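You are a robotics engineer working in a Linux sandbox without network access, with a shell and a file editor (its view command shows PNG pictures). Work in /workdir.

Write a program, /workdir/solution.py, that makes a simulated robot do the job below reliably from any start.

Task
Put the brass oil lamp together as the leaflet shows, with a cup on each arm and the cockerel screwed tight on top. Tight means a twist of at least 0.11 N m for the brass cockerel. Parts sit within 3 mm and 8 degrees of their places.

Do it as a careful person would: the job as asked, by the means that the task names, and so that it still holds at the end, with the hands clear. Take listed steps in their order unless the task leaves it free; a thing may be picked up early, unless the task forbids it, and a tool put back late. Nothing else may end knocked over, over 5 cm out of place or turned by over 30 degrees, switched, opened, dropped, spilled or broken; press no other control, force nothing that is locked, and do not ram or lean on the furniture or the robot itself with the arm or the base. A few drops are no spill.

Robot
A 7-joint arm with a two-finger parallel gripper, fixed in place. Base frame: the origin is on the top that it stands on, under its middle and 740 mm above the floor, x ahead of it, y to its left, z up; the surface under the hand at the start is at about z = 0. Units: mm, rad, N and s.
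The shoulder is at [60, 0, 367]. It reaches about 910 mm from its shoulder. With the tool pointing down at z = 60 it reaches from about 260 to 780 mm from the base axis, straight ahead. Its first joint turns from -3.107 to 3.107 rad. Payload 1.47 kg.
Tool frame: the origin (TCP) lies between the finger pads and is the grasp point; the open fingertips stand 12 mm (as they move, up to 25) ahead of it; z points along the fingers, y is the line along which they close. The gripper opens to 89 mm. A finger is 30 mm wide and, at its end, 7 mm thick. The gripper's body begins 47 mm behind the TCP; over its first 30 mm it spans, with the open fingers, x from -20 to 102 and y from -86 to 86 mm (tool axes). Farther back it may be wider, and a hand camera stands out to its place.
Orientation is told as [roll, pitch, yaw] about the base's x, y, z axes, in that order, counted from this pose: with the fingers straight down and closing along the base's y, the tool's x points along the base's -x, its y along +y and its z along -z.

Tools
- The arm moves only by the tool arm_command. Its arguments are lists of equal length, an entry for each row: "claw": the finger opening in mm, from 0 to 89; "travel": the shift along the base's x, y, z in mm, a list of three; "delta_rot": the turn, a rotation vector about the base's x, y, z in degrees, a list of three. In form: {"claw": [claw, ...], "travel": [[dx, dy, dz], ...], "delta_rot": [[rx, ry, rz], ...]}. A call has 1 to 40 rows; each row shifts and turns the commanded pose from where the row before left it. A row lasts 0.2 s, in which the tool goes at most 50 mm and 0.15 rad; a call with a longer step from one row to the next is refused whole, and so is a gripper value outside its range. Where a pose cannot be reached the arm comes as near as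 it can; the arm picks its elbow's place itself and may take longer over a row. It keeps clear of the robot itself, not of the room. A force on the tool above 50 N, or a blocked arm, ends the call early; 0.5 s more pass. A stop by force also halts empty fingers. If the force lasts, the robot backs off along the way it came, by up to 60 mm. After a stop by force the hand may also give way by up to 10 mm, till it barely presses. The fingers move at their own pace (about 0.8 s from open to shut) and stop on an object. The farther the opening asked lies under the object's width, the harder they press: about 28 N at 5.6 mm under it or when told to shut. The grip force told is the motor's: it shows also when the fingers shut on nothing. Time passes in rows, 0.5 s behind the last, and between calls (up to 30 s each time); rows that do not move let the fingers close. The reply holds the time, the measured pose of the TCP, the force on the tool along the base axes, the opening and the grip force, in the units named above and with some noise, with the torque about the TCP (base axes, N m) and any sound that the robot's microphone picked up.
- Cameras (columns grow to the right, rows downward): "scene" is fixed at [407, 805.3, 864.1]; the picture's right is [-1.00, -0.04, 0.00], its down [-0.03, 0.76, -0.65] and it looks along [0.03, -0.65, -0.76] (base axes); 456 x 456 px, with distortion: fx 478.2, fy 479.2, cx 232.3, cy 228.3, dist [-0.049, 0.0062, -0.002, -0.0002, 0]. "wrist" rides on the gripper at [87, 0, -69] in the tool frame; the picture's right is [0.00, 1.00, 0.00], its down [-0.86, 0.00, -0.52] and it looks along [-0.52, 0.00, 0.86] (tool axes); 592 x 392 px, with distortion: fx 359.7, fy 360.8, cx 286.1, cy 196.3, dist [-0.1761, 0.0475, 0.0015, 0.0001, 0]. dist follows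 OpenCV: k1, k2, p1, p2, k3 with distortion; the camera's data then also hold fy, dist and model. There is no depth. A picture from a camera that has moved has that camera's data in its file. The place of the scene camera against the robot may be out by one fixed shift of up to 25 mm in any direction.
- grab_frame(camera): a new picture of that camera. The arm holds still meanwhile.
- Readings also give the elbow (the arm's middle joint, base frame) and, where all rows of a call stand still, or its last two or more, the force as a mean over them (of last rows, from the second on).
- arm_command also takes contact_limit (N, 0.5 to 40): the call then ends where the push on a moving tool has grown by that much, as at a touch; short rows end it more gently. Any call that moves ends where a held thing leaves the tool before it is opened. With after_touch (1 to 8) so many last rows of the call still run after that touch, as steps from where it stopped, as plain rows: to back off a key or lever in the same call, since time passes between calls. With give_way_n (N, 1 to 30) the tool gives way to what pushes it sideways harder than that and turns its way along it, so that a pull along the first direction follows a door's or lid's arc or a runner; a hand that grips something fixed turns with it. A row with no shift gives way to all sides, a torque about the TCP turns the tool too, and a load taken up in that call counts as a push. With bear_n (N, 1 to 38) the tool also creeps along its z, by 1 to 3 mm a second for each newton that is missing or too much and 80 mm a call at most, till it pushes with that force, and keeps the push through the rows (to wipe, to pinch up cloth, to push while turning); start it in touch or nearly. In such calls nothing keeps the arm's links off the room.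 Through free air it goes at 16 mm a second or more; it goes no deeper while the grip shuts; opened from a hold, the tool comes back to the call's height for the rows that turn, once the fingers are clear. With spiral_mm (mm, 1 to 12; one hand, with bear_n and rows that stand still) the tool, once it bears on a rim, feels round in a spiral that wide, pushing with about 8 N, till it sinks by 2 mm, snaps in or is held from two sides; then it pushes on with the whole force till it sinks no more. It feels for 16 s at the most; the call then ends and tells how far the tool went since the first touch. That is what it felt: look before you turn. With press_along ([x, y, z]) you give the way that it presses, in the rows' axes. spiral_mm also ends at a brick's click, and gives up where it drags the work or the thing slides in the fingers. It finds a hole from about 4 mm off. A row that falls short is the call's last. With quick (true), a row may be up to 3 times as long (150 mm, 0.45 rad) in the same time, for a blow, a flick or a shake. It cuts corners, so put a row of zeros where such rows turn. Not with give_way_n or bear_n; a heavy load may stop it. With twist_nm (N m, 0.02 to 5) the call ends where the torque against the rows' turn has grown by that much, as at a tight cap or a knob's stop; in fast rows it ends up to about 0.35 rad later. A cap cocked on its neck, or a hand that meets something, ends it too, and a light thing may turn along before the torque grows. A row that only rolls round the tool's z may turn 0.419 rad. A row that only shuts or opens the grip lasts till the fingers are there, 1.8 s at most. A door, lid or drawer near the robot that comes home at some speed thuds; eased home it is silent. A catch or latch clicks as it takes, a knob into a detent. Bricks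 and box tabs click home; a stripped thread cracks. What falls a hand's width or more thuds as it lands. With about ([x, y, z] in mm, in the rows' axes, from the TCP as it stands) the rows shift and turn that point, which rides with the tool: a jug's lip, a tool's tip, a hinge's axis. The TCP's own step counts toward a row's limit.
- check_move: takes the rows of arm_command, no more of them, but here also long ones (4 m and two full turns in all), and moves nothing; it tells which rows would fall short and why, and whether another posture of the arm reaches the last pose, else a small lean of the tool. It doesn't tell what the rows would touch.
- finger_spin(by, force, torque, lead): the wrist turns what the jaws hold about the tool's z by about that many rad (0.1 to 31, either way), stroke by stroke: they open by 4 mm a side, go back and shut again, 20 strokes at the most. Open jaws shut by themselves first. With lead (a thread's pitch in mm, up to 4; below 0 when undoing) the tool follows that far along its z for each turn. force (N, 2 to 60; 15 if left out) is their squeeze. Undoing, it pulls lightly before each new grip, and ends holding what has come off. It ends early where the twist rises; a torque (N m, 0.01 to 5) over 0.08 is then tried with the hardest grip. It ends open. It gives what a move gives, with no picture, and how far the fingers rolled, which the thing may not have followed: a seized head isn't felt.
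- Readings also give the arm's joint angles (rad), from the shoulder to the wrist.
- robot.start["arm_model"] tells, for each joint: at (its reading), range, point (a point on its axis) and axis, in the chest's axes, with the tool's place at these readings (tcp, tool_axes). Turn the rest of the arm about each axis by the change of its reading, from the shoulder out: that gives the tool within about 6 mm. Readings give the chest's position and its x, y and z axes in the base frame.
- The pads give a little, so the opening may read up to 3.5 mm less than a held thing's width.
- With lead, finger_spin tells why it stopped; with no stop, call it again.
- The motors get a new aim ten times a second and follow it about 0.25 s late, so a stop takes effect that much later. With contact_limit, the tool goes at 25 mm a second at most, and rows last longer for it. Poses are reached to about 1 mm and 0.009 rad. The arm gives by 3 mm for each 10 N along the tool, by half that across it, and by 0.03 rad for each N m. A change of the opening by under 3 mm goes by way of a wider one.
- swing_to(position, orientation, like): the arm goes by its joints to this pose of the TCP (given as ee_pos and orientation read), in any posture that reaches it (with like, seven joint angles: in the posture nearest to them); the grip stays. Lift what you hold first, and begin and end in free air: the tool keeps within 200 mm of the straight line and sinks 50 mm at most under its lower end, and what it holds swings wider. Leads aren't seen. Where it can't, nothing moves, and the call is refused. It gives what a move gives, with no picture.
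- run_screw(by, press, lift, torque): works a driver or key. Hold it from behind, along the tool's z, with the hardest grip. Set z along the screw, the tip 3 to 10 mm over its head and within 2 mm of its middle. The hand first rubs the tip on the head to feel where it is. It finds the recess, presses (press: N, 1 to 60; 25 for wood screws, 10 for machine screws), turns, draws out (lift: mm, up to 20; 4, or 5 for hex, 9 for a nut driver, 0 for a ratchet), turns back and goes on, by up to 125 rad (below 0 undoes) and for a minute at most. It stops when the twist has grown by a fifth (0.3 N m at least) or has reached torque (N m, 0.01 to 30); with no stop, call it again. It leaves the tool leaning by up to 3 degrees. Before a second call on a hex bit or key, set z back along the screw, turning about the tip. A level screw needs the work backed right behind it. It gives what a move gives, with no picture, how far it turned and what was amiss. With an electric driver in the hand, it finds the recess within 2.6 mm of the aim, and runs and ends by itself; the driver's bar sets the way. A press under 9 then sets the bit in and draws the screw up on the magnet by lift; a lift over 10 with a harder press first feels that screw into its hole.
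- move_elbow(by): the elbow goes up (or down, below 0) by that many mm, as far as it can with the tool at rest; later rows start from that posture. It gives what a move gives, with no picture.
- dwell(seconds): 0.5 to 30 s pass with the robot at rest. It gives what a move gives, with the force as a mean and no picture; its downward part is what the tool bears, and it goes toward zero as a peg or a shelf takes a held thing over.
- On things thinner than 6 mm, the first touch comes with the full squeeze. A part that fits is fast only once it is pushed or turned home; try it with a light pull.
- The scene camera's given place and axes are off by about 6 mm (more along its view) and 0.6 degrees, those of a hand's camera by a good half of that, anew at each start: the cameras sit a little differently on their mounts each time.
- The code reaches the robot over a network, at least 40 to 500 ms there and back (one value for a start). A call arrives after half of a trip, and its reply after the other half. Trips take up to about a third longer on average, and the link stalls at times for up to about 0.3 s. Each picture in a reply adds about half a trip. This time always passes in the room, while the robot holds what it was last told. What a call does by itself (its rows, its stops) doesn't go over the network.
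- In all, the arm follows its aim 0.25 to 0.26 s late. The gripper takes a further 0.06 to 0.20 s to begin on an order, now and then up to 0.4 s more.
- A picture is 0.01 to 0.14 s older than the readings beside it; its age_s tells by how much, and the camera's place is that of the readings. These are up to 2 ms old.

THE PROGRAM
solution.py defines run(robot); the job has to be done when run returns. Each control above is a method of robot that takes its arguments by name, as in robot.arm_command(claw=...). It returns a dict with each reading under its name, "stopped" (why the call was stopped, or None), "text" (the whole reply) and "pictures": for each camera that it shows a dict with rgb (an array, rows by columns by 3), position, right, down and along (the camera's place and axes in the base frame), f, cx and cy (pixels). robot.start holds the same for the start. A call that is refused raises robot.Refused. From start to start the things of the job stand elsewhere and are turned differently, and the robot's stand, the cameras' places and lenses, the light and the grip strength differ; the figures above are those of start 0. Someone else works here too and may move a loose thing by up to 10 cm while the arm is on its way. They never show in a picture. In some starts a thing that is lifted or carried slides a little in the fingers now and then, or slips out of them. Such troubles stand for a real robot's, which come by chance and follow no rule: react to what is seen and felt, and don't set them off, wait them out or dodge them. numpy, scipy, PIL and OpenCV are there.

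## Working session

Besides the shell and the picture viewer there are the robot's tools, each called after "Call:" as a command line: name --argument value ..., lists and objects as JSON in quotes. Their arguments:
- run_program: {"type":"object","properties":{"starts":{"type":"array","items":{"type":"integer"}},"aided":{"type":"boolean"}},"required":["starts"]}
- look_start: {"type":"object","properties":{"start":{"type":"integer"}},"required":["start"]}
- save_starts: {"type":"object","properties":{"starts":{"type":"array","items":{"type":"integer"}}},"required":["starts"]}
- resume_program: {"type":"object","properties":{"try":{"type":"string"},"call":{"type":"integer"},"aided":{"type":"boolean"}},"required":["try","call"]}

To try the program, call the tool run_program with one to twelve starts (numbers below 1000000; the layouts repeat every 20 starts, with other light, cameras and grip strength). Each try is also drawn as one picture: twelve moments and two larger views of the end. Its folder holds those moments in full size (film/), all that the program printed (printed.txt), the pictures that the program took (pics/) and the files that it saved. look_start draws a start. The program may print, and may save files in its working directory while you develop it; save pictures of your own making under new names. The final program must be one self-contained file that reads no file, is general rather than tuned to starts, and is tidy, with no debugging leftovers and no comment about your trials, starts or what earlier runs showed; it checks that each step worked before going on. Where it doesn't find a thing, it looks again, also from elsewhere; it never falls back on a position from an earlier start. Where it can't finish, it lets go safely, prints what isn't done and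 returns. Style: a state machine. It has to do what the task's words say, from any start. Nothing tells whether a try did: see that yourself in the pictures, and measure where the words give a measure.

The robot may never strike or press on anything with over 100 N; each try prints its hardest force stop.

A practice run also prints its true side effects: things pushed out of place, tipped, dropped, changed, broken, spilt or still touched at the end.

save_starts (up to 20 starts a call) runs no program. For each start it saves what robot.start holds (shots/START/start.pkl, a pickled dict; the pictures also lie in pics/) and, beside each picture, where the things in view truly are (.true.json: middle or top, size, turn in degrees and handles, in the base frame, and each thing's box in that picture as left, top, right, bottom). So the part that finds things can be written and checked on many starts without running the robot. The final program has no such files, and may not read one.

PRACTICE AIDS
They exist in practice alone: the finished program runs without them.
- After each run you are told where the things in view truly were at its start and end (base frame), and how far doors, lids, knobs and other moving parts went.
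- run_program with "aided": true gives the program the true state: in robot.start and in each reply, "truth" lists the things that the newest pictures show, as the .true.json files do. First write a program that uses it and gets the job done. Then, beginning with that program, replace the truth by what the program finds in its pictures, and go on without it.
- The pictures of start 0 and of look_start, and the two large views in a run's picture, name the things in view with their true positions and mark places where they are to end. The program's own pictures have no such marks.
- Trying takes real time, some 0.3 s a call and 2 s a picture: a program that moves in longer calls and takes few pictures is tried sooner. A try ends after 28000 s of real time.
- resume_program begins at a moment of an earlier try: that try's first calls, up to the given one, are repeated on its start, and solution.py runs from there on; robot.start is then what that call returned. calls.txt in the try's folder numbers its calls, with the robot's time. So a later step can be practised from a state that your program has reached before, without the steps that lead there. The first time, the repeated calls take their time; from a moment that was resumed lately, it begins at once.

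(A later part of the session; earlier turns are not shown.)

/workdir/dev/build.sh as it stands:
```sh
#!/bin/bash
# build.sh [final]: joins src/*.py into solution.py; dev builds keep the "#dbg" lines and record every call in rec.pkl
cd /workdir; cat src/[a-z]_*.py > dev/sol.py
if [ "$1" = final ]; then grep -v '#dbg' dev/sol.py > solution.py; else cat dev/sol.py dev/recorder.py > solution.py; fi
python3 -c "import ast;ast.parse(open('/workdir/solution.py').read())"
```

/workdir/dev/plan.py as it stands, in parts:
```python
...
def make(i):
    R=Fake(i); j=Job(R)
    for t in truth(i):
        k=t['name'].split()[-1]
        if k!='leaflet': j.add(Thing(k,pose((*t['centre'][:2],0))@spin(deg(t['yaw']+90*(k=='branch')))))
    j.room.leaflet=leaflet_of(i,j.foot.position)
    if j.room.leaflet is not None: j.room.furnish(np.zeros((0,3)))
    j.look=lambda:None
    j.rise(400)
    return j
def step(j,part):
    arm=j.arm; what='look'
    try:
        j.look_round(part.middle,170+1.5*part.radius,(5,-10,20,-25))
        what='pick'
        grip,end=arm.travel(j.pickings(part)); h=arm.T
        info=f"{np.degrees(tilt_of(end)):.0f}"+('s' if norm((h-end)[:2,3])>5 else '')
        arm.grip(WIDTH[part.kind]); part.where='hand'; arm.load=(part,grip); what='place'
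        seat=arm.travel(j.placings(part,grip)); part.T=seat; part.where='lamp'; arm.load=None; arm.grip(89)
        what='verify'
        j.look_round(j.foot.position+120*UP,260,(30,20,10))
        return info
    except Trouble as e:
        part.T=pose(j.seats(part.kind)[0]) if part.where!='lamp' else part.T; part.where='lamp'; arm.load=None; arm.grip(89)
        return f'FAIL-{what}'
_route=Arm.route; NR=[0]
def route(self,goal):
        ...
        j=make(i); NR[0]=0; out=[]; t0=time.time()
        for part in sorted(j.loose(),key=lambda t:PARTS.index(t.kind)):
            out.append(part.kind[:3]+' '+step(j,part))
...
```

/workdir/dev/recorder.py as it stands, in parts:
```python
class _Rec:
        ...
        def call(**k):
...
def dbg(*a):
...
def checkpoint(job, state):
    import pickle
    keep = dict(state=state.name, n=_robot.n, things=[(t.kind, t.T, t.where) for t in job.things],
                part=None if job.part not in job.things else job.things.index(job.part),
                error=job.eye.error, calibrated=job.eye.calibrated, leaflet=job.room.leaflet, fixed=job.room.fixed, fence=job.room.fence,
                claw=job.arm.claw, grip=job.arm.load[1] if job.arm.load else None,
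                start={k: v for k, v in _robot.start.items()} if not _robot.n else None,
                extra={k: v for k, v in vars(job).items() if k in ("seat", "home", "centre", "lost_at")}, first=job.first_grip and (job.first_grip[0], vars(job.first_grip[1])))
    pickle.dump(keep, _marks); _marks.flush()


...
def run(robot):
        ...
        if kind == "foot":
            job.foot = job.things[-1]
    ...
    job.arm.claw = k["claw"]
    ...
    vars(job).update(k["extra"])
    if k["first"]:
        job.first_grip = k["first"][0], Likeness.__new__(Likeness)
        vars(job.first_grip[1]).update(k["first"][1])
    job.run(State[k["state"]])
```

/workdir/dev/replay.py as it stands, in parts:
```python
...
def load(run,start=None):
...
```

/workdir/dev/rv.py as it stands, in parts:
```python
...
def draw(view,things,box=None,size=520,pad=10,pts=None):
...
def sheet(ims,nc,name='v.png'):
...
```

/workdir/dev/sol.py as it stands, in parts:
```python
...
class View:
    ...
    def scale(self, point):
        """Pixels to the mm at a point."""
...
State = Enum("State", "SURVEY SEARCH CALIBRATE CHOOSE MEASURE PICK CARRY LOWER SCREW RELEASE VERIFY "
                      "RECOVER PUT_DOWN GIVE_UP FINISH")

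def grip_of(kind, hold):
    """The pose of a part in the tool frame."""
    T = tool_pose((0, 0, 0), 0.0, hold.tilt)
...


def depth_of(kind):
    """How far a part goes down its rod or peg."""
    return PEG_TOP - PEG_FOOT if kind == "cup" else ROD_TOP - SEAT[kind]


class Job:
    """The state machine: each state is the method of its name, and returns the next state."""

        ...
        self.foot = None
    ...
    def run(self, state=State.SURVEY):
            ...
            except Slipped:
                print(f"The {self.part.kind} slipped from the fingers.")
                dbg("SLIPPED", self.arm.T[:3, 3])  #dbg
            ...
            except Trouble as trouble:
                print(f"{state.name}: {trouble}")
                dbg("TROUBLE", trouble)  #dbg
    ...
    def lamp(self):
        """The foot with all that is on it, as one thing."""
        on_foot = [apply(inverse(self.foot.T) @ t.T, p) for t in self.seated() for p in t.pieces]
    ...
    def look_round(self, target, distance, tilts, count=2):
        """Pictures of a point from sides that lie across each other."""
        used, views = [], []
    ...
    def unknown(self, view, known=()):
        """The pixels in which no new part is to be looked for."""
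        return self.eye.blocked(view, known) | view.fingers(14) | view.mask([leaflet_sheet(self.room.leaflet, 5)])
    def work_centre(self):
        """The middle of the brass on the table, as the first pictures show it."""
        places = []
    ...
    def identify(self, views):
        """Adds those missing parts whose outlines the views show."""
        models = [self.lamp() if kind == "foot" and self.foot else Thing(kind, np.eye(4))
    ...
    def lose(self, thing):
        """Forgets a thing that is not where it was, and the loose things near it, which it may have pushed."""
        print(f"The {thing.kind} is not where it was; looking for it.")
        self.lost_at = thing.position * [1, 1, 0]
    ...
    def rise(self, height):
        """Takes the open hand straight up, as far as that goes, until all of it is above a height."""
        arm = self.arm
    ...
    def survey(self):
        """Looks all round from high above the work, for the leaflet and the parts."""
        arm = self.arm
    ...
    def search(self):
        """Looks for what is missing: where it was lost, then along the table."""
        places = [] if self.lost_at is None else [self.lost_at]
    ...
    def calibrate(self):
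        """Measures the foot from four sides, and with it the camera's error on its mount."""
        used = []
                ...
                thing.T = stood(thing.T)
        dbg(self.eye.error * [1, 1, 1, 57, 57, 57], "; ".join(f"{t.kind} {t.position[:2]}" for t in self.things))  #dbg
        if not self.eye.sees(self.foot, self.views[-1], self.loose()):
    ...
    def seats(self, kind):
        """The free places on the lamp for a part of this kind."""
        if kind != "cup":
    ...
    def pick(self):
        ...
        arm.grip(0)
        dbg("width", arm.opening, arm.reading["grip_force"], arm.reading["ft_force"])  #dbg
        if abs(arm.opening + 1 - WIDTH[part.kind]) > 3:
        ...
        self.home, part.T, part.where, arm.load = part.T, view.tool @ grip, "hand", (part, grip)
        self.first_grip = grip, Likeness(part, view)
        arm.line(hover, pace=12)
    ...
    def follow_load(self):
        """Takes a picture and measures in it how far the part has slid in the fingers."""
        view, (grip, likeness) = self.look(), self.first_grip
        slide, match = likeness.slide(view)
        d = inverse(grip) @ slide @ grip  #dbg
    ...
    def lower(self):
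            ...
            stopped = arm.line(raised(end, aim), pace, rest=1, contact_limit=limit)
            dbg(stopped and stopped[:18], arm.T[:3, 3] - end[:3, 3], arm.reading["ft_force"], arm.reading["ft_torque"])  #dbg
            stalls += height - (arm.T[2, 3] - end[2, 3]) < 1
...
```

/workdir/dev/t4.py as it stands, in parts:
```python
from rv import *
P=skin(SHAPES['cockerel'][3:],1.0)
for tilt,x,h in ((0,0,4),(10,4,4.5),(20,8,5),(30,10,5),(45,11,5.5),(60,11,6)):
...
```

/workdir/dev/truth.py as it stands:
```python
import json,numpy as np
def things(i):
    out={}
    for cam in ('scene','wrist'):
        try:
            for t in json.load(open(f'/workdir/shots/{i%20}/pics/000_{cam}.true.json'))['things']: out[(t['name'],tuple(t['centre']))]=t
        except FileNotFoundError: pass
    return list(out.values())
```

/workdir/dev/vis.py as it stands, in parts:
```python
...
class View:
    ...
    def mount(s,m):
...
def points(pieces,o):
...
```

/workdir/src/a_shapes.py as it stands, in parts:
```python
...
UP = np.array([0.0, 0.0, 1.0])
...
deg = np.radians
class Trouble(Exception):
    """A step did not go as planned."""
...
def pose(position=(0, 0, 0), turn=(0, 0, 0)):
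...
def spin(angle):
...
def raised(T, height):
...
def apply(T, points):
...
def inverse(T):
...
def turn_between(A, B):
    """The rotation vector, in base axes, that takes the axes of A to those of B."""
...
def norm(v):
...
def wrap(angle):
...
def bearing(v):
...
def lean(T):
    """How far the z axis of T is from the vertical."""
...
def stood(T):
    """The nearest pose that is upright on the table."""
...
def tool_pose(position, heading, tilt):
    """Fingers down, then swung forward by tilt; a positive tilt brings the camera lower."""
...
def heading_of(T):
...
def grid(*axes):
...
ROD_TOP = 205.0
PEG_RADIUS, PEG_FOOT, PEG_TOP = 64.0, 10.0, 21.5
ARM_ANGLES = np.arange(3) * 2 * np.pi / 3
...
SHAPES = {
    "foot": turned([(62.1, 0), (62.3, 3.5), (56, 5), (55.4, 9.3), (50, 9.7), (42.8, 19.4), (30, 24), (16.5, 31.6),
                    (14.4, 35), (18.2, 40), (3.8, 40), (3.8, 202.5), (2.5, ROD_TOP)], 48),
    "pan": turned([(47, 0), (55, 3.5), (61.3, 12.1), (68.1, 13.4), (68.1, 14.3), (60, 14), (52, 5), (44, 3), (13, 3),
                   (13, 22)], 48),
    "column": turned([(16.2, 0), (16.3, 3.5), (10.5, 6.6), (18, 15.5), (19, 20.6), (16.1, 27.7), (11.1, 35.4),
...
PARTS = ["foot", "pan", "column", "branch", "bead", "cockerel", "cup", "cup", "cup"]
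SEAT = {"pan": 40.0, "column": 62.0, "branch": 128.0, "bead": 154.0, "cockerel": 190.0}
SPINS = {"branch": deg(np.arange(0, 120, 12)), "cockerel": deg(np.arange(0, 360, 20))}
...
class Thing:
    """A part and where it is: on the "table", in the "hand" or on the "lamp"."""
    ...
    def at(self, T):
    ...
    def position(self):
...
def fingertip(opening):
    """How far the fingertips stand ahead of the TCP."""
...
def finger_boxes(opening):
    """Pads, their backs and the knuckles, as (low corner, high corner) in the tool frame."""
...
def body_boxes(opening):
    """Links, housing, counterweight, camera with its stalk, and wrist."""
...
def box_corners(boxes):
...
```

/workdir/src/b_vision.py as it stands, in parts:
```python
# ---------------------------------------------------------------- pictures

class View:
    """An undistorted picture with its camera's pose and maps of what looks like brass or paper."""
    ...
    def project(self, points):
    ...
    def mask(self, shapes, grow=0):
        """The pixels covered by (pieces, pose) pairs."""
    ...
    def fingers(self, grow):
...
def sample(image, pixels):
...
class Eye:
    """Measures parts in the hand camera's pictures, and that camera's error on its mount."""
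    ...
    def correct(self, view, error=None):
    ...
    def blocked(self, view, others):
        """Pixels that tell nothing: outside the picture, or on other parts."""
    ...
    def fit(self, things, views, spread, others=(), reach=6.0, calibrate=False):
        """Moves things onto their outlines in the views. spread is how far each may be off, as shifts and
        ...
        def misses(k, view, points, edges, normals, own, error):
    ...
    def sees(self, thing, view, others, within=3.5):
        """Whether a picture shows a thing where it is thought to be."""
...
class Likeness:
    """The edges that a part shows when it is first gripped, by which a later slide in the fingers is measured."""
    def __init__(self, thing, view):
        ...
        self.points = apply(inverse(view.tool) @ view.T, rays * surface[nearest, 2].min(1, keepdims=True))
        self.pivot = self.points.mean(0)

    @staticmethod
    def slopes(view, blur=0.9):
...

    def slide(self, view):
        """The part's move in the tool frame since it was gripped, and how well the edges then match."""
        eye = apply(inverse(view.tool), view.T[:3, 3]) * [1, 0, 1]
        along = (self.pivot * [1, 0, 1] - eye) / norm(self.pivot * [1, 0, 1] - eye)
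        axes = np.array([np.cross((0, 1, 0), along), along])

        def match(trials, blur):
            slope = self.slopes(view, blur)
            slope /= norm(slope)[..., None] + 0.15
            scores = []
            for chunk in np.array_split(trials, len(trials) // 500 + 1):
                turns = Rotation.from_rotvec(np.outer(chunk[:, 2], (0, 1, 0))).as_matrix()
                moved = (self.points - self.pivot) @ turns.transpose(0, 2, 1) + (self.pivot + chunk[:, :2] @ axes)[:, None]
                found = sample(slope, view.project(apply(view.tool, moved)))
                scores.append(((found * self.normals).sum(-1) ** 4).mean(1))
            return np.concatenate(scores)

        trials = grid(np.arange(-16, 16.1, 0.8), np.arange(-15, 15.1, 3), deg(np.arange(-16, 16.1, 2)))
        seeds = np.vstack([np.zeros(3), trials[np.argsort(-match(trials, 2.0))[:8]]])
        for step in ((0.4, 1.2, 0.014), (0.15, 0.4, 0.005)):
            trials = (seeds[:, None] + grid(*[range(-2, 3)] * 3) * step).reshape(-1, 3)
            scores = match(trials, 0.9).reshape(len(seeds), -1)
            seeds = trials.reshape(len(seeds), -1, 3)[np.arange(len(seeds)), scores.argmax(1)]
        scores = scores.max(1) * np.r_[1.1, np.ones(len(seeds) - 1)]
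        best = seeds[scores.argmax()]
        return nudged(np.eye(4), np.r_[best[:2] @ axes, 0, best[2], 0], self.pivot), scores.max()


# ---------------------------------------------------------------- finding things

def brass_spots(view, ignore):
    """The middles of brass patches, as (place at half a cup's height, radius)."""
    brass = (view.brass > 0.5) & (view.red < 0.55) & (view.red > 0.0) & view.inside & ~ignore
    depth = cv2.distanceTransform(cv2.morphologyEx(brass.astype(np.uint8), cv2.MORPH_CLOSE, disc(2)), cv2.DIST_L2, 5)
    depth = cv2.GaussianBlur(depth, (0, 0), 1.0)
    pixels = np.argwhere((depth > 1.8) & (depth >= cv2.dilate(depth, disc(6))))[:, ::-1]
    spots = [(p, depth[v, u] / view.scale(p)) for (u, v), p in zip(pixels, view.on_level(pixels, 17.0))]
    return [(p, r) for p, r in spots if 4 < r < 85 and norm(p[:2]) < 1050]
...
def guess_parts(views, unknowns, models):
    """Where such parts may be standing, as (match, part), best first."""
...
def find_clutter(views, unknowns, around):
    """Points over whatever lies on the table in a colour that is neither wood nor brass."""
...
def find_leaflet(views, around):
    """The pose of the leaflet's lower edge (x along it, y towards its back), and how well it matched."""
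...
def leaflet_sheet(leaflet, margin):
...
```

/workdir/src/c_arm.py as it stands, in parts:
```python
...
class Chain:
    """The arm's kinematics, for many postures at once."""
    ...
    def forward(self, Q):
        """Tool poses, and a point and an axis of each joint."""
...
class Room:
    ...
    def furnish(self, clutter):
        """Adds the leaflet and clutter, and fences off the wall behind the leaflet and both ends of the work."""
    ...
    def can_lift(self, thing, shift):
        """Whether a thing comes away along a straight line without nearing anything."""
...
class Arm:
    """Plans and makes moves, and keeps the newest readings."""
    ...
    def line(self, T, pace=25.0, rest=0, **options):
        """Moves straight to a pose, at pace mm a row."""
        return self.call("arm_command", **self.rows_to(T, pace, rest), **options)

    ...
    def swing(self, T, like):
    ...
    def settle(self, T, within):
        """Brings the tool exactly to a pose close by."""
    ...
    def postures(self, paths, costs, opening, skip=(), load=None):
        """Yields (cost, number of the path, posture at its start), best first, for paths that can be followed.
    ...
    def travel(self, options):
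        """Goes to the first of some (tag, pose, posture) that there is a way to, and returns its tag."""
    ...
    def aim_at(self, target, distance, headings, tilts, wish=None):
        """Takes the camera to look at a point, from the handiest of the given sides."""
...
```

```bash
cd /workdir; cp -r src dev/src_old; cat > src/d_job.py <<'EOF'
# ---------------------------------------------------------------- the job

# How far a part may be from where it is thought to be, as shifts and turns in its own axes.
ON_TABLE = np.array([10.0, 10.0, 0.2, 0.002, 0.002, 0.2])
ON_LAMP = np.array([1.0, 1.0, 2.0, 0.01, 0.01, 0.1])
ALL_ROUND = deg(np.arange(0, 360, 15))

# A hold: the part's width between the pads, the tool's tilt, the point of the pads' end (tool x) that lies on
# the part's axis at a height, and the headings from which it can be taken.
# Parts that go far down the rod are held aslant, so that the rod passes the hand.
Hold = namedtuple("Hold", "width tilt x height headings")
HOLDS = {
    "pan": [Hold(26, t, 10, 10, ALL_ROUND) for t in (40, 38, -40, 20, 0, -20)],
    "column": [Hold(28, t, t / 5, 48, ALL_ROUND) for t in (40, 37, -40, 20, 0, -20, -55)],
    "branch": [Hold(27.4, t, x, height, ARM_ANGLES + turn) for t, x, height, turn in (
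        (35, 16.2, 11.3, 0), (-35, -16.2, 11.3, np.pi), (35, 5.2, 17, np.pi), (-35, -5.2, 17, 0), (0, 8, 8, 0),
        (0, -8, 8, np.pi))],
    "bead": [Hold(32, t, t / 5, 7, ALL_ROUND) for t in (15, 0, 30, -15, -30, -45)],
    "cockerel": [Hold(29.6, t, 11 * np.tanh(t / 22), 5.5, deg([0, 180, 12, -12, 168, 192]))
                 for t in (0, 15, -15, 30, -30, -45)]
    + [Hold(10, t, t / 5, 34, deg([0, 180])) for t in (0, 20, -20, 40, -40, -55)],
    "cup": [Hold(46, t, t / 5, 20, ALL_ROUND) for t in (15, 0, 30, -15, -30, 40, -45, -55)],
}
SLACK = 20.0
HOVER = 24.0
THREAD = 9.0
TIGHT = 0.2
SWEEP = 66.0

State = Enum("State", "SURVEY SEARCH CALIBRATE CHOOSE MEASURE PICK CARRY LOWER RELEASE VERIFY SCREW INSPECT "
                      "RECOVER PUT_DOWN GIVE_UP FINISH")


def grip_of(hold):
    """The pose of a part in the tool frame."""
    T = tool_pose((0, 0, 0), 0.0, deg(hold.tilt))
    T[:3, 3] = hold.height * UP - apply(T, (hold.x, 0, fingertip(hold.width)))
    return inverse(T) @ spin(hold.headings[0])


def depth_of(kind):
    """How far a part goes down its rod or peg."""
    return PEG_TOP - PEG_FOOT if kind == "cup" else ROD_TOP - SEAT[kind]


class Job:
    """The state machine: each state is the method of its name, and returns the next state."""

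    def __init__(self, robot):
        self.robot = robot
        self.arm, self.eye = Arm(robot), Eye()
        self.room = self.arm.room
        self.things = self.room.things
        self.foot = self.part = self.hold = self.seat = self.first_grip = None
        self.centre = self.lost_at = None
        self.views, self.homes = [], []
        self.misses = Counter()
        self.tight = False
        self.setbacks = 0

    def run(self, state=State.SURVEY):
        while state is not State.FINISH:
            checkpoint(self, state)  #dbg
            dbg(state.name, self.part.kind if self.part else "", self.arm.reading["clock"])  #dbg
            try:
                state = getattr(self, state.name.lower())()
            except Slipped:
                state = self.after_slip(state)
            except Trouble as trouble:
                print(f"{state.name}: {trouble}")
                dbg("TROUBLE", trouble)  #dbg
                self.setbacks += 1
                state = State.RECOVER

    def after_slip(self, state):
        print(f"The {self.part.kind} slipped from the fingers.")
        dbg("SLIPPED", self.arm.T[:3, 3], self.arm.reading["text"].splitlines()[-2:])  #dbg
        self.part.T = self.arm.T @ self.arm.load[1]
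        if state is State.LOWER:
            return State.RELEASE
        return self.lose(self.part)

    # ------------------------------------------------------------ what is known

    def seated(self):
        return [t for t in self.things if t.where == "lamp"]

    def loose(self):
        return [t for t in self.things if t.where == "table" and t is not self.foot]

    def missing(self):
        return list((Counter(PARTS) - Counter(t.kind for t in self.things)).elements())

    def named(self, kind):
        return next((t for t in self.things if t.kind == kind), None)

    def lamp(self, without=None):
        """The foot with all that is on it, as one thing."""
        on_foot = [apply(inverse(self.foot.T) @ t.T, p) for t in self.seated() if t is not without for p in t.pieces]
        return Thing("foot", self.foot.T, pieces=SHAPES["foot"] + on_foot)

    def add(self, thing):
        if thing.kind == "foot":
            for part in self.seated():
                part.T = pose(thing.position - self.foot.position) @ part.T
            self.foot = thing
        self.things.append(thing)

    def lose(self, thing):
        """Forgets a thing that is not where it was, and the loose things near it, which it may have pushed."""
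        print(f"The {thing.kind} is not where it was; looking for it.")
        self.lost_at = thing.position * [1, 1, 0]
        near = [t for t in self.loose() if norm(t.position - self.lost_at) < 120 + thing.radius]
        self.things[:] = [t for t in self.things if t is not thing and t not in near]
        self.part = self.arm.load = None
        self.setbacks += 1
        return State.SEARCH

    # ------------------------------------------------------------ looking

    def look(self):
        return self.eye.correct(self.arm.picture())

    def look_round(self, target, distance, tilts, count=2):
        """Pictures of a point from sides that lie across each other."""
        used, views = [], []
        for _ in range(count):
            self.arm.aim_at(target, distance, ALL_ROUND, deg(tilts),
                            lambda h: sum(3 * np.cos(h - u) ** 2 + 0.5 * np.cos(h - u) for u in used) / max(len(used), 1))
            used.append(heading_of(self.arm.T))
            views.append(self.look())
        return views

    def unknown(self, view, known=()):
        """The pixels in which no new part is to be looked for."""
        return self.eye.blocked(view, known) | view.fingers(14) | view.mask([leaflet_sheet(self.room.leaflet, 5)])

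    def work_centre(self):
        """The middle of the brass on the table, as the first pictures show it."""
        places = []
        for picture in self.robot.start["pictures"].values():
            view = View(picture)
            plain = (view.brass < 0.2).astype(np.float32)
            wood = cv2.blur(view.red * plain, (31, 31)) > 0.15 * cv2.blur(plain, (31, 31))
            places += [p for p, _ in brass_spots(view, ~wood)]
        centre = np.median(places, 0) if len(places) > 2 else self.arm.T[:3, 3]
        return np.r_[centre[:2] * np.clip(norm(centre[:2]), 380, 520) / norm(centre[:2]), 0]

    def identify(self, views):
        """Adds those missing parts whose outlines the views show."""
        models = [self.lamp() if kind == "foot" and self.foot else Thing(kind, np.eye(4))
                  for kind in dict.fromkeys(self.missing())]
        for match, thing in guess_parts(views, [self.unknown(v, self.things) for v in views], models):
            if thing.kind in self.missing() and all(norm(thing.position - t.position) > 0.5 * (thing.radius + t.radius)
                                                    for t in self.things):
                share, length = copy(self.eye).fit([thing], views, ON_TABLE, self.things, calibrate=not self.eye.calibrated)
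                dbg("  guess", thing.kind, thing.position, match, share, length)  #dbg
                if share[0] > 0.55 and length[0] > 70:
                    self.add(Thing(thing.kind, stood(thing.T)))
        if self.things and not self.eye.calibrated:
            self.eye.fit(self.things, self.views, ON_TABLE, calibrate=True)
        clutter = find_clutter(views, [self.unknown(v, self.things) for v in views], self.centre)
        self.room.furnish(clutter)

    def follow_load(self):
        """Takes a picture and measures in it how far the part has slid in the fingers."""
        view, (grip, likeness) = self.look(), self.first_grip
        slide, match = likeness.slide(view)
        d = inverse(grip) @ slide @ grip  #dbg
        dbg("in hand", self.arm.opening, d[:3, 3], np.degrees(turn_between(np.eye(4), d)).round(1), round(match, 2))  #dbg
        self.arm.load = self.part, slide @ grip
        self.part.T = view.tool @ slide @ grip
        return view

    # ------------------------------------------------------------ planning

    def seats(self, kind):
        """The free places on the lamp for a part of this kind."""
        if kind != "cup":
            return [self.foot.position + SEAT[kind] * UP]
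        pegs = [apply(self.named("branch").T @ spin(a), (PEG_RADIUS, 0, PEG_FOOT)) for a in ARM_ANGLES]
        return [p for p in pegs if all(norm(t.position - p) > 25 for t in self.seated())]

    def spots(self, part):
        """Free places on the table, between those where the parts stood; the handiest first."""
        others = [t for t in self.things if t is not part and t.where == "table"]
        ranked = []
        for a, b in itertools.combinations_with_replacement(self.homes, 2):
            place = (a + b) / 2
            room = min(norm(place - t.position) - t.radius for t in others) - part.radius
            if room > 12:
                ranked.append((abs(norm((place - self.arm.chain.shoulder)[:2]) - 430) - 2 * min(room, 110), place))
        return [place for _, place in sorted(ranked, key=lambda r: r[0])[:4]]

    def placings(self, part, grip, width, on_lamp):
        """Yields (the part's pose, tool pose over it, posture) for the ways to put a part so held on the lamp,
        or else on the table."""
        places, depth = (self.seats(part.kind), depth_of(part.kind)) if on_lamp else (self.spots(part), 15)
        goals = [pose(place) @ spin(a) for place in places for a in ALL_ROUND]
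        paths = [(raised(end, depth + HOVER), end) for goal in goals for end in [goal @ inverse(grip)]]
        skip = [t for t in self.things if t is part or on_lamp and t.kind == "branch" and part.kind == "cup"]
        for _, k, q in self.arm.postures(paths, np.zeros(len(paths)), width + SLACK, skip, (part, grip)):
            yield goals[k], paths[k][0], q

    def takings(self, part, hold):
        """Yields (cost, tool pose at the part, tool pose over it, posture) for the ways to get a hold:
        from straight above or along the fingers."""
        paths, costs = [], []
        for heading, aslant in itertools.product(hold.headings, (0, 1)):
            end = part.T @ spin(heading - hold.headings[0]) @ inverse(grip_of(hold))
            way = end[:3, 2] / end[2, 2] if aslant else UP
            paths.append((pose((part.height + 35 - hold.height) * way) @ end, end))
            costs.append(aslant)
        for cost, k, q in self.arm.postures(paths, costs, hold.width + SLACK, [part]):
            over, end = paths[k]
            if self.room.can_lift(part, (over - end)[:3, 3]):
                yield cost, end, over, q

    def pickings(self, part):
        """Yields ((hold, tool pose at the part, whether that hold serves for the lamp), tool pose over it, posture).
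        Easy ways come first, and last those that only serve to bring the part to a handier spot."""
        holds = HOLDS[part.kind]
        first = self.misses[part.kind] % len(holds)
        later = []
        for hold in holds[first:] + holds[:first]:
            ways = list(itertools.islice(self.takings(part, hold), 2))
            serves = bool(ways and next(self.placings(part, grip_of(hold), hold.width, True), None))
            for cost, end, over, q in ways:
                if serves and cost < 1.8:
                    yield (hold, end, True), over, q
                else:
                    later.append((cost + 4 * (not serves), ((hold, end, serves), over, q)))
        yield from (option for _, option in sorted(later, key=lambda o: o[0]))

    # ------------------------------------------------------------ handling

    def rise(self, height):
        """Takes the open hand straight up, as far as that goes, until all of it is above a height."""
        arm = self.arm
        lowest = apply(arm.T, box_corners(np.vstack([finger_boxes(89), body_boxes(89)])))[..., 2].min()
        if lowest < height:
            arm.line(raised(arm.T, height - lowest), pace=30)
        if arm.claw < 89:
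            arm.grip(89)

    def height(self):
        """How far the held part is above its seat."""
        return (self.arm.T @ self.arm.load[1])[2, 3] - self.seat[2, 3]

    def over_seat(self, height):
        """The tool's pose with the held part so high above its seat."""
        return raised(self.seat, height) @ inverse(self.arm.load[1])

    def sink(self):
        """Lowers the held part on its rod or peg, and tells whether it came to rest where it should."""
        arm, depth = self.arm, depth_of(self.part.kind)
        rest = THREAD if self.part.kind == "cockerel" else 0.0
        nudges = [{}, {"spiral_mm": 4}, {}]
        for _ in range(16):
            before = self.height()
            if before > depth - 4:
                aim, pace, limit = depth - 7, 2, 4
            elif before > 8 + rest:
                aim, pace, limit = max(before - 40, 5), 5, 7
            else:
                aim, pace, limit = rest - 5, 1.5, 5
            stopped = arm.line(self.over_seat(aim), pace, rest=1, contact_limit=limit)
            dbg(" ", stopped and stopped[:18], arm.T[:3, 3] - self.over_seat(0)[:3, 3], arm.reading["ft_force"])  #dbg
            if not stopped and aim < rest - 3:
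                return False
            if stopped and self.height() < rest + 2:
                return True
            if before - self.height() < 1:
                self.follow_load()
                if self.height() < rest + 2:
                    return True
                if not nudges:
                    return False
                arm.call("arm_command", **arm.rows(rest=7), bear_n=6, press_along=[0, 0, -1], **nudges.pop(0))
                dbg("  nudge", arm.T[:3, 3] - self.over_seat(0)[:3, 3], arm.reading["ft_force"], arm.reading["text"].splitlines()[-1])  #dbg
                if self.height() < before - 2:
                    self.seat[:2, 3] = (arm.T @ arm.load[1])[:2, 3]
                if self.height() < rest + 2:
                    return True
        return False

    def twist(self, angle, pace, torque):
        """Turns the tool clockwise, pressing lightly, and tells whether the twist grew by so much on the way."""
        rows = self.arm.rows(turn=-angle * UP, count=int(angle / pace) + 1, rest=1)
        stopped = self.arm.call("arm_command", **rows, bear_n=5, twist_nm=torque)
        dbg(" ", stopped and stopped[:30], self.arm.T[:3, 3] - self.seat[:3, 3], self.arm.reading["ft_force"], self.arm.reading["ft_torque"], self.arm.q[6])  #dbg
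        if "crack" in self.arm.reading["text"]:
            print("The thread cracked.")
        if stopped and "torque" not in stopped:
            raise Trouble(f"the turn was stopped: {stopped}")
        return bool(stopped)

    # ------------------------------------------------------------ states: finding the parts

    def survey(self):
        """Looks all round from high above the work, for the leaflet and the parts."""
        arm = self.arm
        self.centre = self.work_centre()
        self.rise(400)
        self.views = []
        for turn in deg(np.arange(30, 360, 60)):
            T = tool_pose(self.centre + 430 * UP, bearing(self.centre - arm.chain.shoulder) + turn, deg(-5))
            try:
                arm.travel((None, T, q) for _, _, q in arm.postures([(T, T)], [0], arm.opening))
            except NoWay:
                dbg("survey pose skipped")  #dbg
                continue
            self.views.append(self.look())
        self.room.leaflet, match = find_leaflet(self.views, self.centre)
        dbg("leaflet", self.room.leaflet[:2, 3], match)  #dbg
        self.identify(self.views)
        return State.SEARCH if self.missing() else State.CALIBRATE

    def search(self):
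        """Looks for what is missing: where it was lost, then along the table."""
        places = [] if self.lost_at is None else [self.lost_at]
        places += [self.centre + x * self.room.leaflet[:3, 0] for x in (280, -280, 0, 520, -520)]
        self.lost_at = None
        for place in places:
            self.room.floor = 265.0 if "foot" in self.missing() else 80.0
            self.rise(self.room.floor + 25)
            try:
                views = self.look_round(place, 300 + 0.6 * self.room.floor, (-10, 5, -25, 20), 3)
            except NoWay:
                continue
            self.views += views
            self.identify(views)
            if not self.missing():
                self.room.floor = 0.0
                return State.CHOOSE if self.eye.calibrated else State.CALIBRATE
        print(f"Not found: {', '.join(self.missing())}.")
        return State.GIVE_UP

    def calibrate(self):
        """Measures the foot from four sides, and with it the camera's error on its mount."""
        used = []
        for height, distance, tilts in ((60, 290, (20, 10, 0)), (110, 270, (35, 25, 10)), (50, 270, (-5, 5, 15)),
                                        (120, 260, (30, 20, 10))):
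            self.arm.aim_at(self.foot.position + height * UP, distance, ALL_ROUND, deg(tilts),
                            lambda h: sum(2.5 * max(0, 1 - abs(wrap(h - u)) / 1.7) for u in used))
            used.append(heading_of(self.arm.T))
            self.views.append(self.look())
        for reach in (5, 2):
            self.eye.fit(self.things, self.views, ON_TABLE, reach=reach, calibrate=True)
            self.eye.calibrated = True
            for thing in self.things:
                thing.T = stood(thing.T)
        dbg(self.eye.error * [1, 1, 1, 57, 57, 57], "; ".join(f"{t.kind} {t.position[:2]}" for t in self.things))  #dbg
        if not self.eye.sees(self.foot, self.views[-1], self.loose()):
            self.eye.calibrated, self.views = False, []
            return self.lose(self.foot)
        self.homes = [t.position.copy() for t in self.things]
        return State.CHOOSE

    # ------------------------------------------------------------ states: one part after the other

    def choose(self):
        """Takes the leaflet's next step; of the cups, the farthest goes first."""
        if self.setbacks > 12:
            return State.GIVE_UP
        if self.named("cockerel").where == "lamp" and not self.tight:
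            self.part = self.named("cockerel")
            return State.SCREW
        waiting = sorted(self.loose(), key=lambda t: (PARTS.index(t.kind), -abs(norm(t.position) - 480)))
        self.part = waiting[0] if waiting else None
        return State.MEASURE if waiting else State.INSPECT

    def measure(self):
        part = self.part
        self.views = self.look_round(part.middle, 170 + 1.5 * part.radius, (5, -10, 20, -25, 35))
        share, _ = self.eye.fit([part], self.views, ON_TABLE, self.things)
        dbg(share, part.position)  #dbg
        part.T = stood(part.T)
        return State.PICK if share[0] > 0.55 else self.lose(part)

    def pick(self):
        """Takes the part, after a last look from above it and another from between the fingers."""
        arm, part = self.arm, self.part
        self.hold, end, serves = arm.travel(self.pickings(part))
        over, grip, width = arm.T, grip_of(self.hold), self.hold.width
        part.T = end @ grip if part.kind != "cockerel" else part.T
        grip = inverse(end) @ part.T
        others = [t for t in self.things if t is not part]
        self.views.append(self.look())
        if not self.eye.sees(part, self.views[-1], others):
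            return self.lose(part)
        self.eye.fit([part], self.views, ON_TABLE, others, reach=2)
        dbg(part.position, self.hold[:2], "heading", np.degrees(heading_of(end)).round(), serves, arm.q)  #dbg
        part.T = stood(part.T)
        end = part.T @ inverse(grip)
        arm.grip(width + SLACK)
        stopped = arm.line(end, pace=5, rest=1, contact_limit=5)
        dbg(stopped, arm.T[:3, 3] - end[:3, 3])  #dbg
        there = self.eye.sees(part, self.look(), others, within=6)
        if there and norm(arm.T[:3, 3] - end[:3, 3]) < 3:
            arm.grip(0)
            dbg("width", arm.opening, arm.reading["grip_force"], arm.reading["ft_force"])  #dbg
        if not -4.5 < arm.opening - width < 2.5:
            self.misses[part.kind] += there
            arm.grip(width + SLACK)
            arm.line(over, pace=10)
            return self.lose(part)
        view = self.look()
        grip = inverse(view.tool) @ part.T
        grip[1, 3] = 0.0
        part.T, part.where, arm.load = view.tool @ grip, "hand", (part, grip)
        self.first_grip = grip, Likeness(part, view)
        arm.line(over, pace=12)
        self.follow_load()
        return State.CARRY if serves else State.PUT_DOWN

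    def carry(self):
        self.seat = self.arm.travel(self.placings(*self.arm.load, self.hold.width, True))
        dbg("over", self.seat[:3, 3], self.arm.opening, np.degrees(heading_of(self.arm.T)).round(), self.arm.q)  #dbg
        view = self.follow_load()
        self.eye.sees(self.lamp(), view, self.loose() + [self.part])
        return State.LOWER

    def lower(self):
        arm, depth = self.arm, depth_of(self.part.kind)
        arm.line(self.over_seat(depth + 5), pace=5, contact_limit=5)
        arm.settle(self.over_seat(depth + 5), within=0.6)
        if not self.sink():
            raise Trouble(f"the {self.part.kind} does not go to its seat")
        self.seat = raised(self.seat, THREAD * (self.part.kind == "cockerel"))
        return State.RELEASE

    def release(self):
        arm, part = self.arm, self.part
        part.T, part.where, arm.load = self.seat, "lamp", None
        arm.grip(self.hold.width + SLACK)
        arm.line(raised(arm.T, max(depth_of(part.kind), part.height) + 30), pace=10)
        arm.grip(89)
        return State.VERIFY

    def verify(self):
        """Measures the lamp anew, and checks that the last part sits on it."""
        part, foot = self.part, self.foot
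        self.views = self.look_round(foot.position + 120 * UP, 260, (30, 20, 10, -5))
        lamp = self.lamp(without=part)
        share, _ = self.eye.fit([lamp], self.views, ON_TABLE * [1, 1, 1, 1, 1, 0.01], self.loose() + [part], reach=4)
        shift = (lamp.position - foot.position) * [1, 1, 0]
        dbg("lamp", share, lamp.position, shift)  #dbg
        if share[0] < 0.45:
            return self.lose(foot)
        for thing in [foot, *self.seated()]:
            thing.T = pose(shift * (0.5 if norm(shift) < 1.5 else 1)) @ thing.T
        for thing in self.seated():
            if thing is part or thing.kind == "branch":
                trial = thing.at(thing.T)
                share, length = self.eye.fit([trial], self.views, ON_LAMP, [t for t in self.things if t is not thing], reach=4)
                dbg(thing.kind, share, length, trial.position - foot.position, np.degrees(turn_between(thing.T, trial.T)))  #dbg
                if share[0] < 0.4:
                    return self.lose(thing)
                if thing.kind == "branch":
                    thing.T = trial.T
                elif thing.kind == "cockerel":
                    thing.T = raised(pose(foot.position), trial.position[2]) @ spin(bearing(trial.T[:2, 0]))
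        return State.CHOOSE

    def screw(self):
        """Takes the cockerel from straight above and turns it, half a turn a grip, until it is tight."""
        arm, bird, self.hold = self.arm, self.part, HOLDS["cockerel"][0]
        grip, self.seat = grip_of(self.hold), raised(pose(self.foot.position), SEAT["cockerel"])
        ends = [bird.T @ spin(a) @ inverse(grip) for a in (0, np.pi)]
        ways = arm.postures([(raised(end, 75), end) for end in ends], [0, 0], SWEEP, [bird])
        end = arm.travel((ends[k], raised(ends[k], 75), q) for _, k, q in sorted(ways, key=lambda w: w[2][6] > 0.5))
        arm.grip(SWEEP)
        arm.line(end, pace=5, rest=1, contact_limit=5)
        posture = arm.q
        for _ in range(24):
            arm.settle(end, within=0.5)
            arm.grip(0)
            dbg("regrip", arm.opening, arm.T[:3, 3] - end[:3, 3], arm.reading["ft_force"], arm.reading["ft_torque"])  #dbg
            if not -4.5 < arm.opening - self.hold.width < 2.5:
                raise Trouble("the fingers did not close on the cockerel's nut")
            held, last = inverse(arm.T) @ bird.T, min(arm.q[6] + np.pi, 2.4)
            while last - arm.q[6] > 0.2 and not self.tight:
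                self.tight = self.twist(last - arm.q[6], 0.12, TIGHT / 2) and self.twist(0.4, 0.03, TIGHT)
            bird.T = arm.T @ held
            arm.grip(SWEEP)
            if self.tight:
                break
            height = np.clip(bird.position[2] - self.seat[2, 3], 0, THREAD)
            bird.T = raised(self.seat, height) @ spin(bearing(bird.T[:2, 0]))
            end = raised(self.seat, height) @ spin(heading_of(arm.T) + np.pi) @ inverse(grip)
            arm.swing(end, np.r_[posture[:6], arm.q[6] - np.pi])
        dbg("screwed", self.tight, bird.position - self.seat[:3, 3])  #dbg
        arm.line(raised(arm.T, 75), pace=10)
        arm.grip(89)
        if not self.tight:
            raise Trouble("the cockerel does not come tight")
        return State.VERIFY

    def inspect(self):
        """Checks that every part sits on the lamp, and takes the hand clear."""
        self.views = self.look_round(self.foot.position + 130 * UP, 280, (30, 20, 10, -5), 3)
        for thing in self.seated():
            trial = thing.at(thing.T)
            share, length = self.eye.fit([trial], self.views, ON_LAMP, [t for t in self.things if t is not thing], reach=4)
            dbg(thing.kind, share, length, trial.position - thing.position, np.degrees(lean(trial.T)).round(1))  #dbg
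        self.rise(330)
        print("The lamp is assembled.")
        return State.FINISH

    # ------------------------------------------------------------ states: when something has gone wrong

    def recover(self):
        """Backs away upwards, and puts down what the hand holds."""
        arm = self.arm
        if self.setbacks > 12:
            return State.GIVE_UP
        if arm.load:
            arm.line(raised(arm.T, max(ROD_TOP + HOVER - (arm.T @ arm.load[1])[2, 3], 10)), pace=8)
            self.follow_load()
            return State.PUT_DOWN
        arm.grip(min(arm.opening + SLACK, 89))
        self.rise(290)
        return State.SEARCH if self.missing() else State.CHOOSE

    def put_down(self):
        """Stands the held part on a free spot of the table."""
        arm, part = self.arm, self.part
        self.seat = arm.travel(self.placings(*arm.load, self.hold.width, False))
        self.follow_load()
        arm.line(self.over_seat(8), pace=5, contact_limit=5)
        arm.line(self.over_seat(-6), pace=1.5, contact_limit=4)
        part.T, part.where, arm.load = self.seat, "table", None
        arm.grip(self.hold.width + SLACK)
        self.rise(part.height + 30)
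        self.setbacks += 0.5
        return State.CHOOSE

    def give_up(self):
        """Lets go safely and says what is not done."""
        undone = list((Counter(PARTS[1:]) - Counter(t.kind for t in self.seated())).elements())
        print(f"Not on the lamp: {', '.join(undone) or 'nothing'}. The cockerel is {'' if self.tight else 'not '}tight.")
        return State.FINISH


def run(robot):
    Job(robot).run()
EOF
python3 - <<'EOF'
p='/workdir/src/b_vision.py'; s=open(p).read()
old=s[s.index('    def slide(self, view):'):s.index('# ---------------------------------------------------------------- finding things')]
new='''    def slide(self, view):
        """The part's move in the tool frame since it was gripped, and how well the edges then match.
        Between the pads it can shift across and along the line of sight, pitch, and turn on its own axis."""
        eye = apply(inverse(view.tool), view.T[:3, 3]) * [1, 0, 1]
        along = (self.pivot * [1, 0, 1] - eye) / norm(self.pivot * [1, 0, 1] - eye)
        axes = np.array([np.cross((0, 1, 0), along), along])

        def moves(trials):
            pitch, own = np.tile(np.eye(4), (2, len(trials), 1, 1))
            pitch[:, :3, :3] = Rotation.from_rotvec(np.outer(trials[:, 2], (0, 1, 0))).as_matrix()
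            pitch[:, :3, 3] = self.pivot + trials[:, :2] @ axes - pitch[:, :3, :3] @ self.pivot
            own[:, :3, :3] = Rotation.from_rotvec(np.outer(trials[:, 3], UP)).as_matrix()
            return pitch @ self.grip @ own @ inverse(self.grip)

        def match(trials, blur):
            slope = self.slopes(view, blur)
            slope /= norm(slope)[..., None] + 0.15
            scores = []
            for M in np.array_split(view.tool @ moves(trials), len(trials) // 500 + 1):
                found = sample(slope, view.project(self.points @ M[:, :3, :3].transpose(0, 2, 1) + M[:, None, :3, 3]))
                scores.append(((found * self.normals).sum(-1) ** 4).mean(1))
            return np.concatenate(scores)

        turns = np.arange(-2, 3) if self.turns else np.zeros(1)
        trials = grid(np.arange(-16, 16.1, 0.8), np.arange(-15, 15.1, 3), deg(np.arange(-16, 16.1, 2)), [0])
        unmoved = grid([0], [0], [0], 0.08 * turns)
        seeds = np.vstack([unmoved, trials[np.argsort(-match(trials, 2.0))[:8]]])
        for step in ((0.4, 1.2, 0.014, 0.025), (0.15, 0.4, 0.005, 0.008)):
            trials = (seeds[:, None] + grid(*[range(-2, 3)] * 3, turns) * step).reshape(-1, 4)
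            scores = match(trials, 0.9).reshape(len(seeds), -1)
            seeds = trials.reshape(len(seeds), -1, 4)[np.arange(len(seeds)), scores.argmax(1)]
        scores = scores.max(1)
        scores[:len(unmoved)] *= 1.1
        return moves(seeds)[scores.argmax()], scores.max()


'''
s=s.replace(old,new)
s=s.replace("        self.pivot = self.points.mean(0)\n","        self.pivot = self.points.mean(0)\n        self.grip, self.turns = inverse(view.tool) @ thing.T, thing.kind in SPINS\n")
open(p,'w').write(s)
p='/workdir/src/d_job.py'; s=open(p).read()
s=s.replace("self.seat = self.first_grip = None","self.seat = self.likeness = None")
s=s.replace("view, (grip, likeness) = self.look(), self.first_grip\n        slide, match = likeness.slide(view)","view, grip = self.look(), self.likeness.grip\n        slide, match = self.likeness.slide(view)")
s=s.replace("self.first_grip = grip, Likeness(part, view)","self.likeness = Likeness(part, view)")
open(p,'w').write(s)
p='/workdir/dev/recorder.py'; s=open(p).read()
s=s.replace('''if k in ("seat", "home", "centre", "lost_at")}, first=job.first_grip and (job.first_grip[0], vars(job.first_grip[1])))''','''if k in ("seat", "homes", "centre", "lost_at", "tight", "setbacks", "misses")},
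                hold=job.hold and tuple(job.hold), clutter=job.room.clutter, foot=job.foot and job.foot.T, likeness=job.likeness and vars(job.likeness))''')
s=s.replace('''    if k["first"]:
        job.first_grip = k["first"][0], Likeness.__new__(Likeness)
        vars(job.first_grip[1]).update(k["first"][1])
''','''    job.hold, job.room.clutter = k["hold"] and Hold(*k["hold"]), k["clutter"]
    if job.foot is None and k["foot"] is not None:
        job.foot = Thing("foot", k["foot"])
    if k["likeness"]:
        job.likeness = Likeness.__new__(Likeness)
        vars(job.likeness).update(k["likeness"])
    exec(k.get("tweak", ""), globals(), locals())
''')
open(p,'w').write(s)
p='/workdir/dev/plan.py'; s=open(p).read()
old=s[s.index("def step("):s.index("_route=Arm.route")]
new='''def step(j,part,info=''):
    arm=j.arm; what='look'
    try:
        j.look_round(part.middle,170+1.5*part.radius,(5,-10,20,-25,35))
        what='pick'
        hold,end,serves=arm.travel(j.pickings(part)); h=arm.T; grip=grip_of(hold) if part.kind!='cockerel' else inverse(end)@part.T
        info+=f"{hold.tilt:.0f}"+('s' if norm((h-end)[:2,3])>5 else '')+('p' if hold.width==10 else '')
        arm.grip(hold.width); part.where='hand'; arm.load=(part,grip); what='place'
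        seat=arm.travel(j.placings(part,grip,hold.width,serves)); part.T=seat; part.where='lamp' if serves else 'table'; arm.load=None; arm.grip(89)
        if not serves:
            if info.count('>')>1: raise Trouble()
            return step(j,part,info+'>')
        what='verify'
        j.look_round(j.foot.position+120*UP,260,(30,20,10,-5))
        if part.kind=='cockerel':
            what='screw'; grip=grip_of(HOLDS['cockerel'][0]); ends=[part.T@spin(a)@inverse(grip) for a in (0,np.pi)]
            ways=arm.postures([(raised(end,75),end) for end in ends],[0,0],SWEEP,[part])
            arm.travel((ends[k],raised(ends[k],75),q) for _,k,q in sorted(ways,key=lambda w:w[2][6]>0.5)); info+=f'({arm.q[6]:.1f})'
        return info
    except Trouble as e:
        info+=f'FAIL-{what}{part.position[:2].round()}'
        part.T=pose(j.seats(part.kind)[0]) if part.where!='lamp' else part.T; part.where='lamp'; arm.load=None; arm.grip(89)
        return info
'''
s=s.replace(old,new).replace("    j.look=lambda:None\n","    j.look=lambda:None; j.homes=[t.position.copy() for t in j.things]\n").replace("key=lambda t:PARTS.index(t.kind)","key=lambda t:(PARTS.index(t.kind),-abs(norm(t.position)-480))")
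open(p,'w').write(s)
EOF
dev/build.sh; cd dev; export OMP_NUM_THREADS=1 OPENBLAS_NUM_THREADS=1; (python3 plan.py 'range(0,10)' > p0.txt 2>&1 & python3 plan.py 'range(10,20)' > p1.txt 2>&1; wait); cat p0.txt p1.txt
```

```text
0 L pan 40 | col 40 | bra 35 | bea 15 | coc 15s(-0.8) | cup 15 | cup 15 | cup 15 48s noroute 0 swings 80
1 - pan 40 | col 40 | bra 35 | bea 15 | coc 0(0.2) | cup 15 | cup 15 | cup 15 48s noroute 0 swings 75
2 - pan 40 | col 40 | bra 35 | bea 15 | coc 0(-2.3) | cup 30 | cup 15 | cup 0 51s noroute 0 swings 72
3 L pan 40 | col 40 | bra 35 | bea 15 | coc 0(-2.3) | cup 30s | cup 30 | cup 15 49s noroute 1 swings 75
4 - pan 40 | col 40 | bra 35 | bea 15 | coc 30(-1.8) | cup 15 | cup 15 | cup 15 38s noroute 0 swings 76
5 - pan 40 | col 40 | bra 35 | bea 15 | coc 0(-1.3) | cup 30 | cup 15 | cup 15 42s noroute 0 swings 74
6 L pan 40 | col 40 | bra 35 | bea 15 | coc 0(-0.1) | cup 30 | cup 15 | cup 15 36s noroute 1 swings 78
7 L pan 40 | col 40 | bra 35 | bea 15 | coc 0(-1.4) | cup 40 | cup 15 | cup 15 32s noroute 0 swings 78
8 - pan 40 | col 40 | bra 35 | bea 15 | coc 0(-0.4) | cup 30 | cup 30 | cup 15 27s noroute 0 swings 75
9 - pan 40 | col 40 | bra 35 | bea 15 | coc -45s(-2.1) | cup 15 | cup 15 | cup 15 25s noroute 0 swings 76
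10 L pan 40 | col 40 | bra 35 | bea 15 | coc 15(-0.1) | cup 30 | cup 15 | cup -45 53s noroute 0 swings 79
11 L pan 40 | col 40 | bra 35 | bea 15 | coc 0(-2.0) | cup 30 | cup 15 | cup 15>0 61s noroute 0 swings 82
12 L pan 40 | col 40 | bra 35 | bea 15 | coc 15(-0.9) | cup 15 | cup 15 | cup 15 52s noroute 0 swings 78
13 - pan 40 | col 40 | bra 35 | bea 15 | coc 0(-0.9) | cup 30 | cup 15 | cup 15 44s noroute 0 swings 76
14 L pan 40 | col 40 | bra 35 | bea 15 | coc 0(-2.2) | cup 15 | cup 15 | cup 15 40s noroute 0 swings 71
15 L pan 40 | col 40 | bra 35 | bea 15 | coc 30(-1.0) | cup 30 | cup 15 | cup 15 43s noroute 0 swings 79
16 L pan 40 | col 40 | bra 35 | bea 15 | coc 0(-1.6) | cup 30s | cup 15 | cup 15 38s noroute 0 swings 75
17 L pan 40 | col 40 | bra 35 | bea 30 | coc 15(-1.2) | cup 15 | cup 15 | cup 15 28s noroute 0 swings 75
18 L pan 40 | col 40 | bra 35 | bea 15 | coc 15(-2.4) | cup FAIL-pick[ 847. -277.] | cup 15 | cup FAIL-pick[ 735. -191.] 33s noroute 8 swings 75
19 L pan 40 | col 40 | bra -35 | bea 15 | coc 0(-0.4) | cup 15 | cup 15 | cup 15 25s noroute 0 swings 82
```

```bash
cd /workdir/dev; cat > t3.py <<'EOF'
from plan import *
j=make(18)
print(j.room.leaflet[:3,3],np.degrees(bearing(j.room.leaflet[:2,0])),j.room.fence)
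for t in j.loose():
    if t.kind!='cup': t.T=pose(j.seats(t.kind)[0]); t.where='lamp'
for part in j.loose():
    print(part.position,apply(inverse(j.room.leaflet),part.position))
    for hold in HOLDS['cup']:
        W=list(j.takings(part,hold)); print('  ',hold.tilt,len(W),[(round(c,1),round(np.degrees(heading_of(e)))) for c,e,o,q in W[:3]], [j.arm.route(q) is not None for c,e,o,q in W[:2]])
EOF
export OMP_NUM_THREADS=1 OPENBLAS_NUM_THREADS=1; python3 t3.py
```

```text
[ 504.64 -377.21    0.  ] 174.0 (np.float64(-470.0069671296503), np.float64(741.3074625724174), 220.0)
[ 847. -277.    0.] [-330.01 -135.45    0.  ]
   15 0 [] []
   0 0 [] []
   30 0 [] []
   -15 0 [] []
   -30 0 [] []
   40 0 [] []
   -45 0 [] []
   -55 0 [] []
[ 731. -311.    0.] [-218.2   -89.51    0.  ]
   15 20 [(np.float64(0.2), 17), (np.float64(0.2), 17), (np.float64(0.2), 17)] [True, True]
   0 0 [] []
   30 14 [(np.float64(0.2), 32), (np.float64(0.2), 32), (np.float64(0.2), 32)] [True, True]
   -15 18 [(np.float64(0.3), -163), (np.float64(0.3), -163), (np.float64(0.4), -178)] [True, True]
   -30 23 [(np.float64(0.3), -148), (np.float64(0.3), -148), (np.float64(0.3), -148)] [True, True]
   40 10 [(np.float64(0.2), 32), (np.float64(0.2), 32), (np.float64(0.3), 32)] [True, True]
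   -45 15 [(np.float64(0.3), -148), (np.float64(0.4), -148), (np.float64(0.4), -148)] [True, True]
   -55 6 [(np.float64(0.4), -163), (np.float64(0.4), -163), (np.float64(0.5), -163)] [True, True]
[ 735. -191.    0.] [-209.63 -209.27    0.  ]
   15 4 [(np.float64(2.8), -114), (np.float64(2.9), -114), (np.float64(2.9), -114)] [True, True]
   0 0 [] []
   30 9 [(np.float64(1.3), -84), (np.float64(1.3), -84), (np.float64(1.3), -84)] [True, True]
   -15 2 [(np.float64(2.8), 66), (np.float64(2.8), 66)] [True, True]
   -30 7 [(np.float64(1.2), -264), (np.float64(1.2), -264), (np.float64(1.4), -264)] [True, True]
   40 20 [(np.float64(1.2), -99), (np.float64(1.2), -99), (np.float64(1.2), -99)] [True, True]
   -45 18 [(np.float64(1.3), -264), (np.float64(1.3), -249), (np.float64(1.3), -264)] [True, True]
   -55 12 [(np.float64(0.3), -264), (np.float64(0.3), -264), (np.float64(0.4), -264)] [False, False]
```

View /workdir/shots/18/pics/000_scene.png

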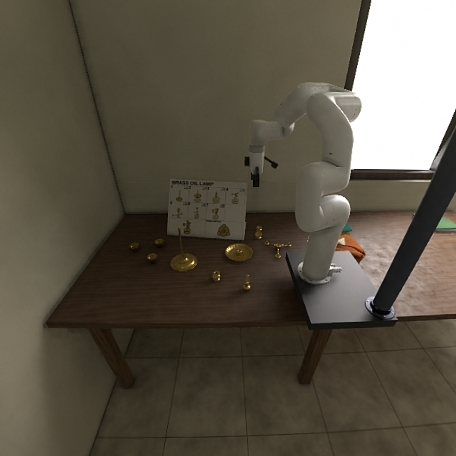

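```bash
cd /workdir/dev; cat > t4.py <<'EOF'
from rv import *
ims=[]
for i in (16,7,12,13):
    s=pickle.load(open(f'/workdir/shots/{i}/start.pkl','rb')); v=View(s['pictures']['scene']); ch=Chain(s)
    T,P,A=[x[0] for x in ch.forward(s['joint angles'])]
    balls=np.vstack([P[3],P[4]-np.outer(np.arange(250,0,-50),A[4]),P[4]]); R=[90,65,65,65,65,65,90]
    if i==16: print(P,A,T, apply(inverse(T),P))
    a=np.linspace(0,6.28,70); pts=[]
    for b,r in zip(balls,R): pts.append(v.project(b)+r*v.scale(b)*np.c_[np.cos(a),np.sin(a)])
    B=box_corners(body_boxes(89))[-1]
    pts.append(v.project(apply(T,np.vstack([np.linspace(a_,b_,25) for a_ in B for b_ in B if (a_!=b_).sum()==1]))))
    pts.append(v.project(np.vstack([np.linspace(P[k],P[k+1],60) for k in range(1,6)])))
    ims.append(draw(v,[],size=740,pts=np.vstack(pts))[::-1,::-1])
sheet(ims,2)
EOF
python3 t4.py
```

```text
[[  60.1     0.    367.1 ]
 [  60.1     0.    367.1 ]
 [  38.76   50.13  655.03]
 [  62.27    4.23  664.8 ]
 [ 205.1  -280.21  516.44]
 [ 205.1  -280.21  516.44]
 [ 238.88 -348.07  419.23]] [[ 0.    0.    1.  ]
 [ 0.92  0.39  0.  ]
 [-0.07  0.17  0.98]
 [ 0.89  0.45 -0.01]
 [ 0.35 -0.71 -0.61]
 [ 0.9   0.45 -0.  ]
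 [-0.    0.   -1.  ]] [[  -1.     -0.     -0.    238.63]
 [  -0.      1.      0.   -347.73]
 [   0.      0.     -1.    269.43]
 [   0.      0.      0.      1.  ]] [[ 178.5   348.06  -96.56]
 [ 178.5   348.06  -96.56]
 [ 200.28  398.89 -384.34]
 [ 176.81  353.   -394.26]
 [  33.9    68.13 -246.79]
 [  33.9    68.13 -246.79]
 [   0.      0.01 -149.8 ]]
```

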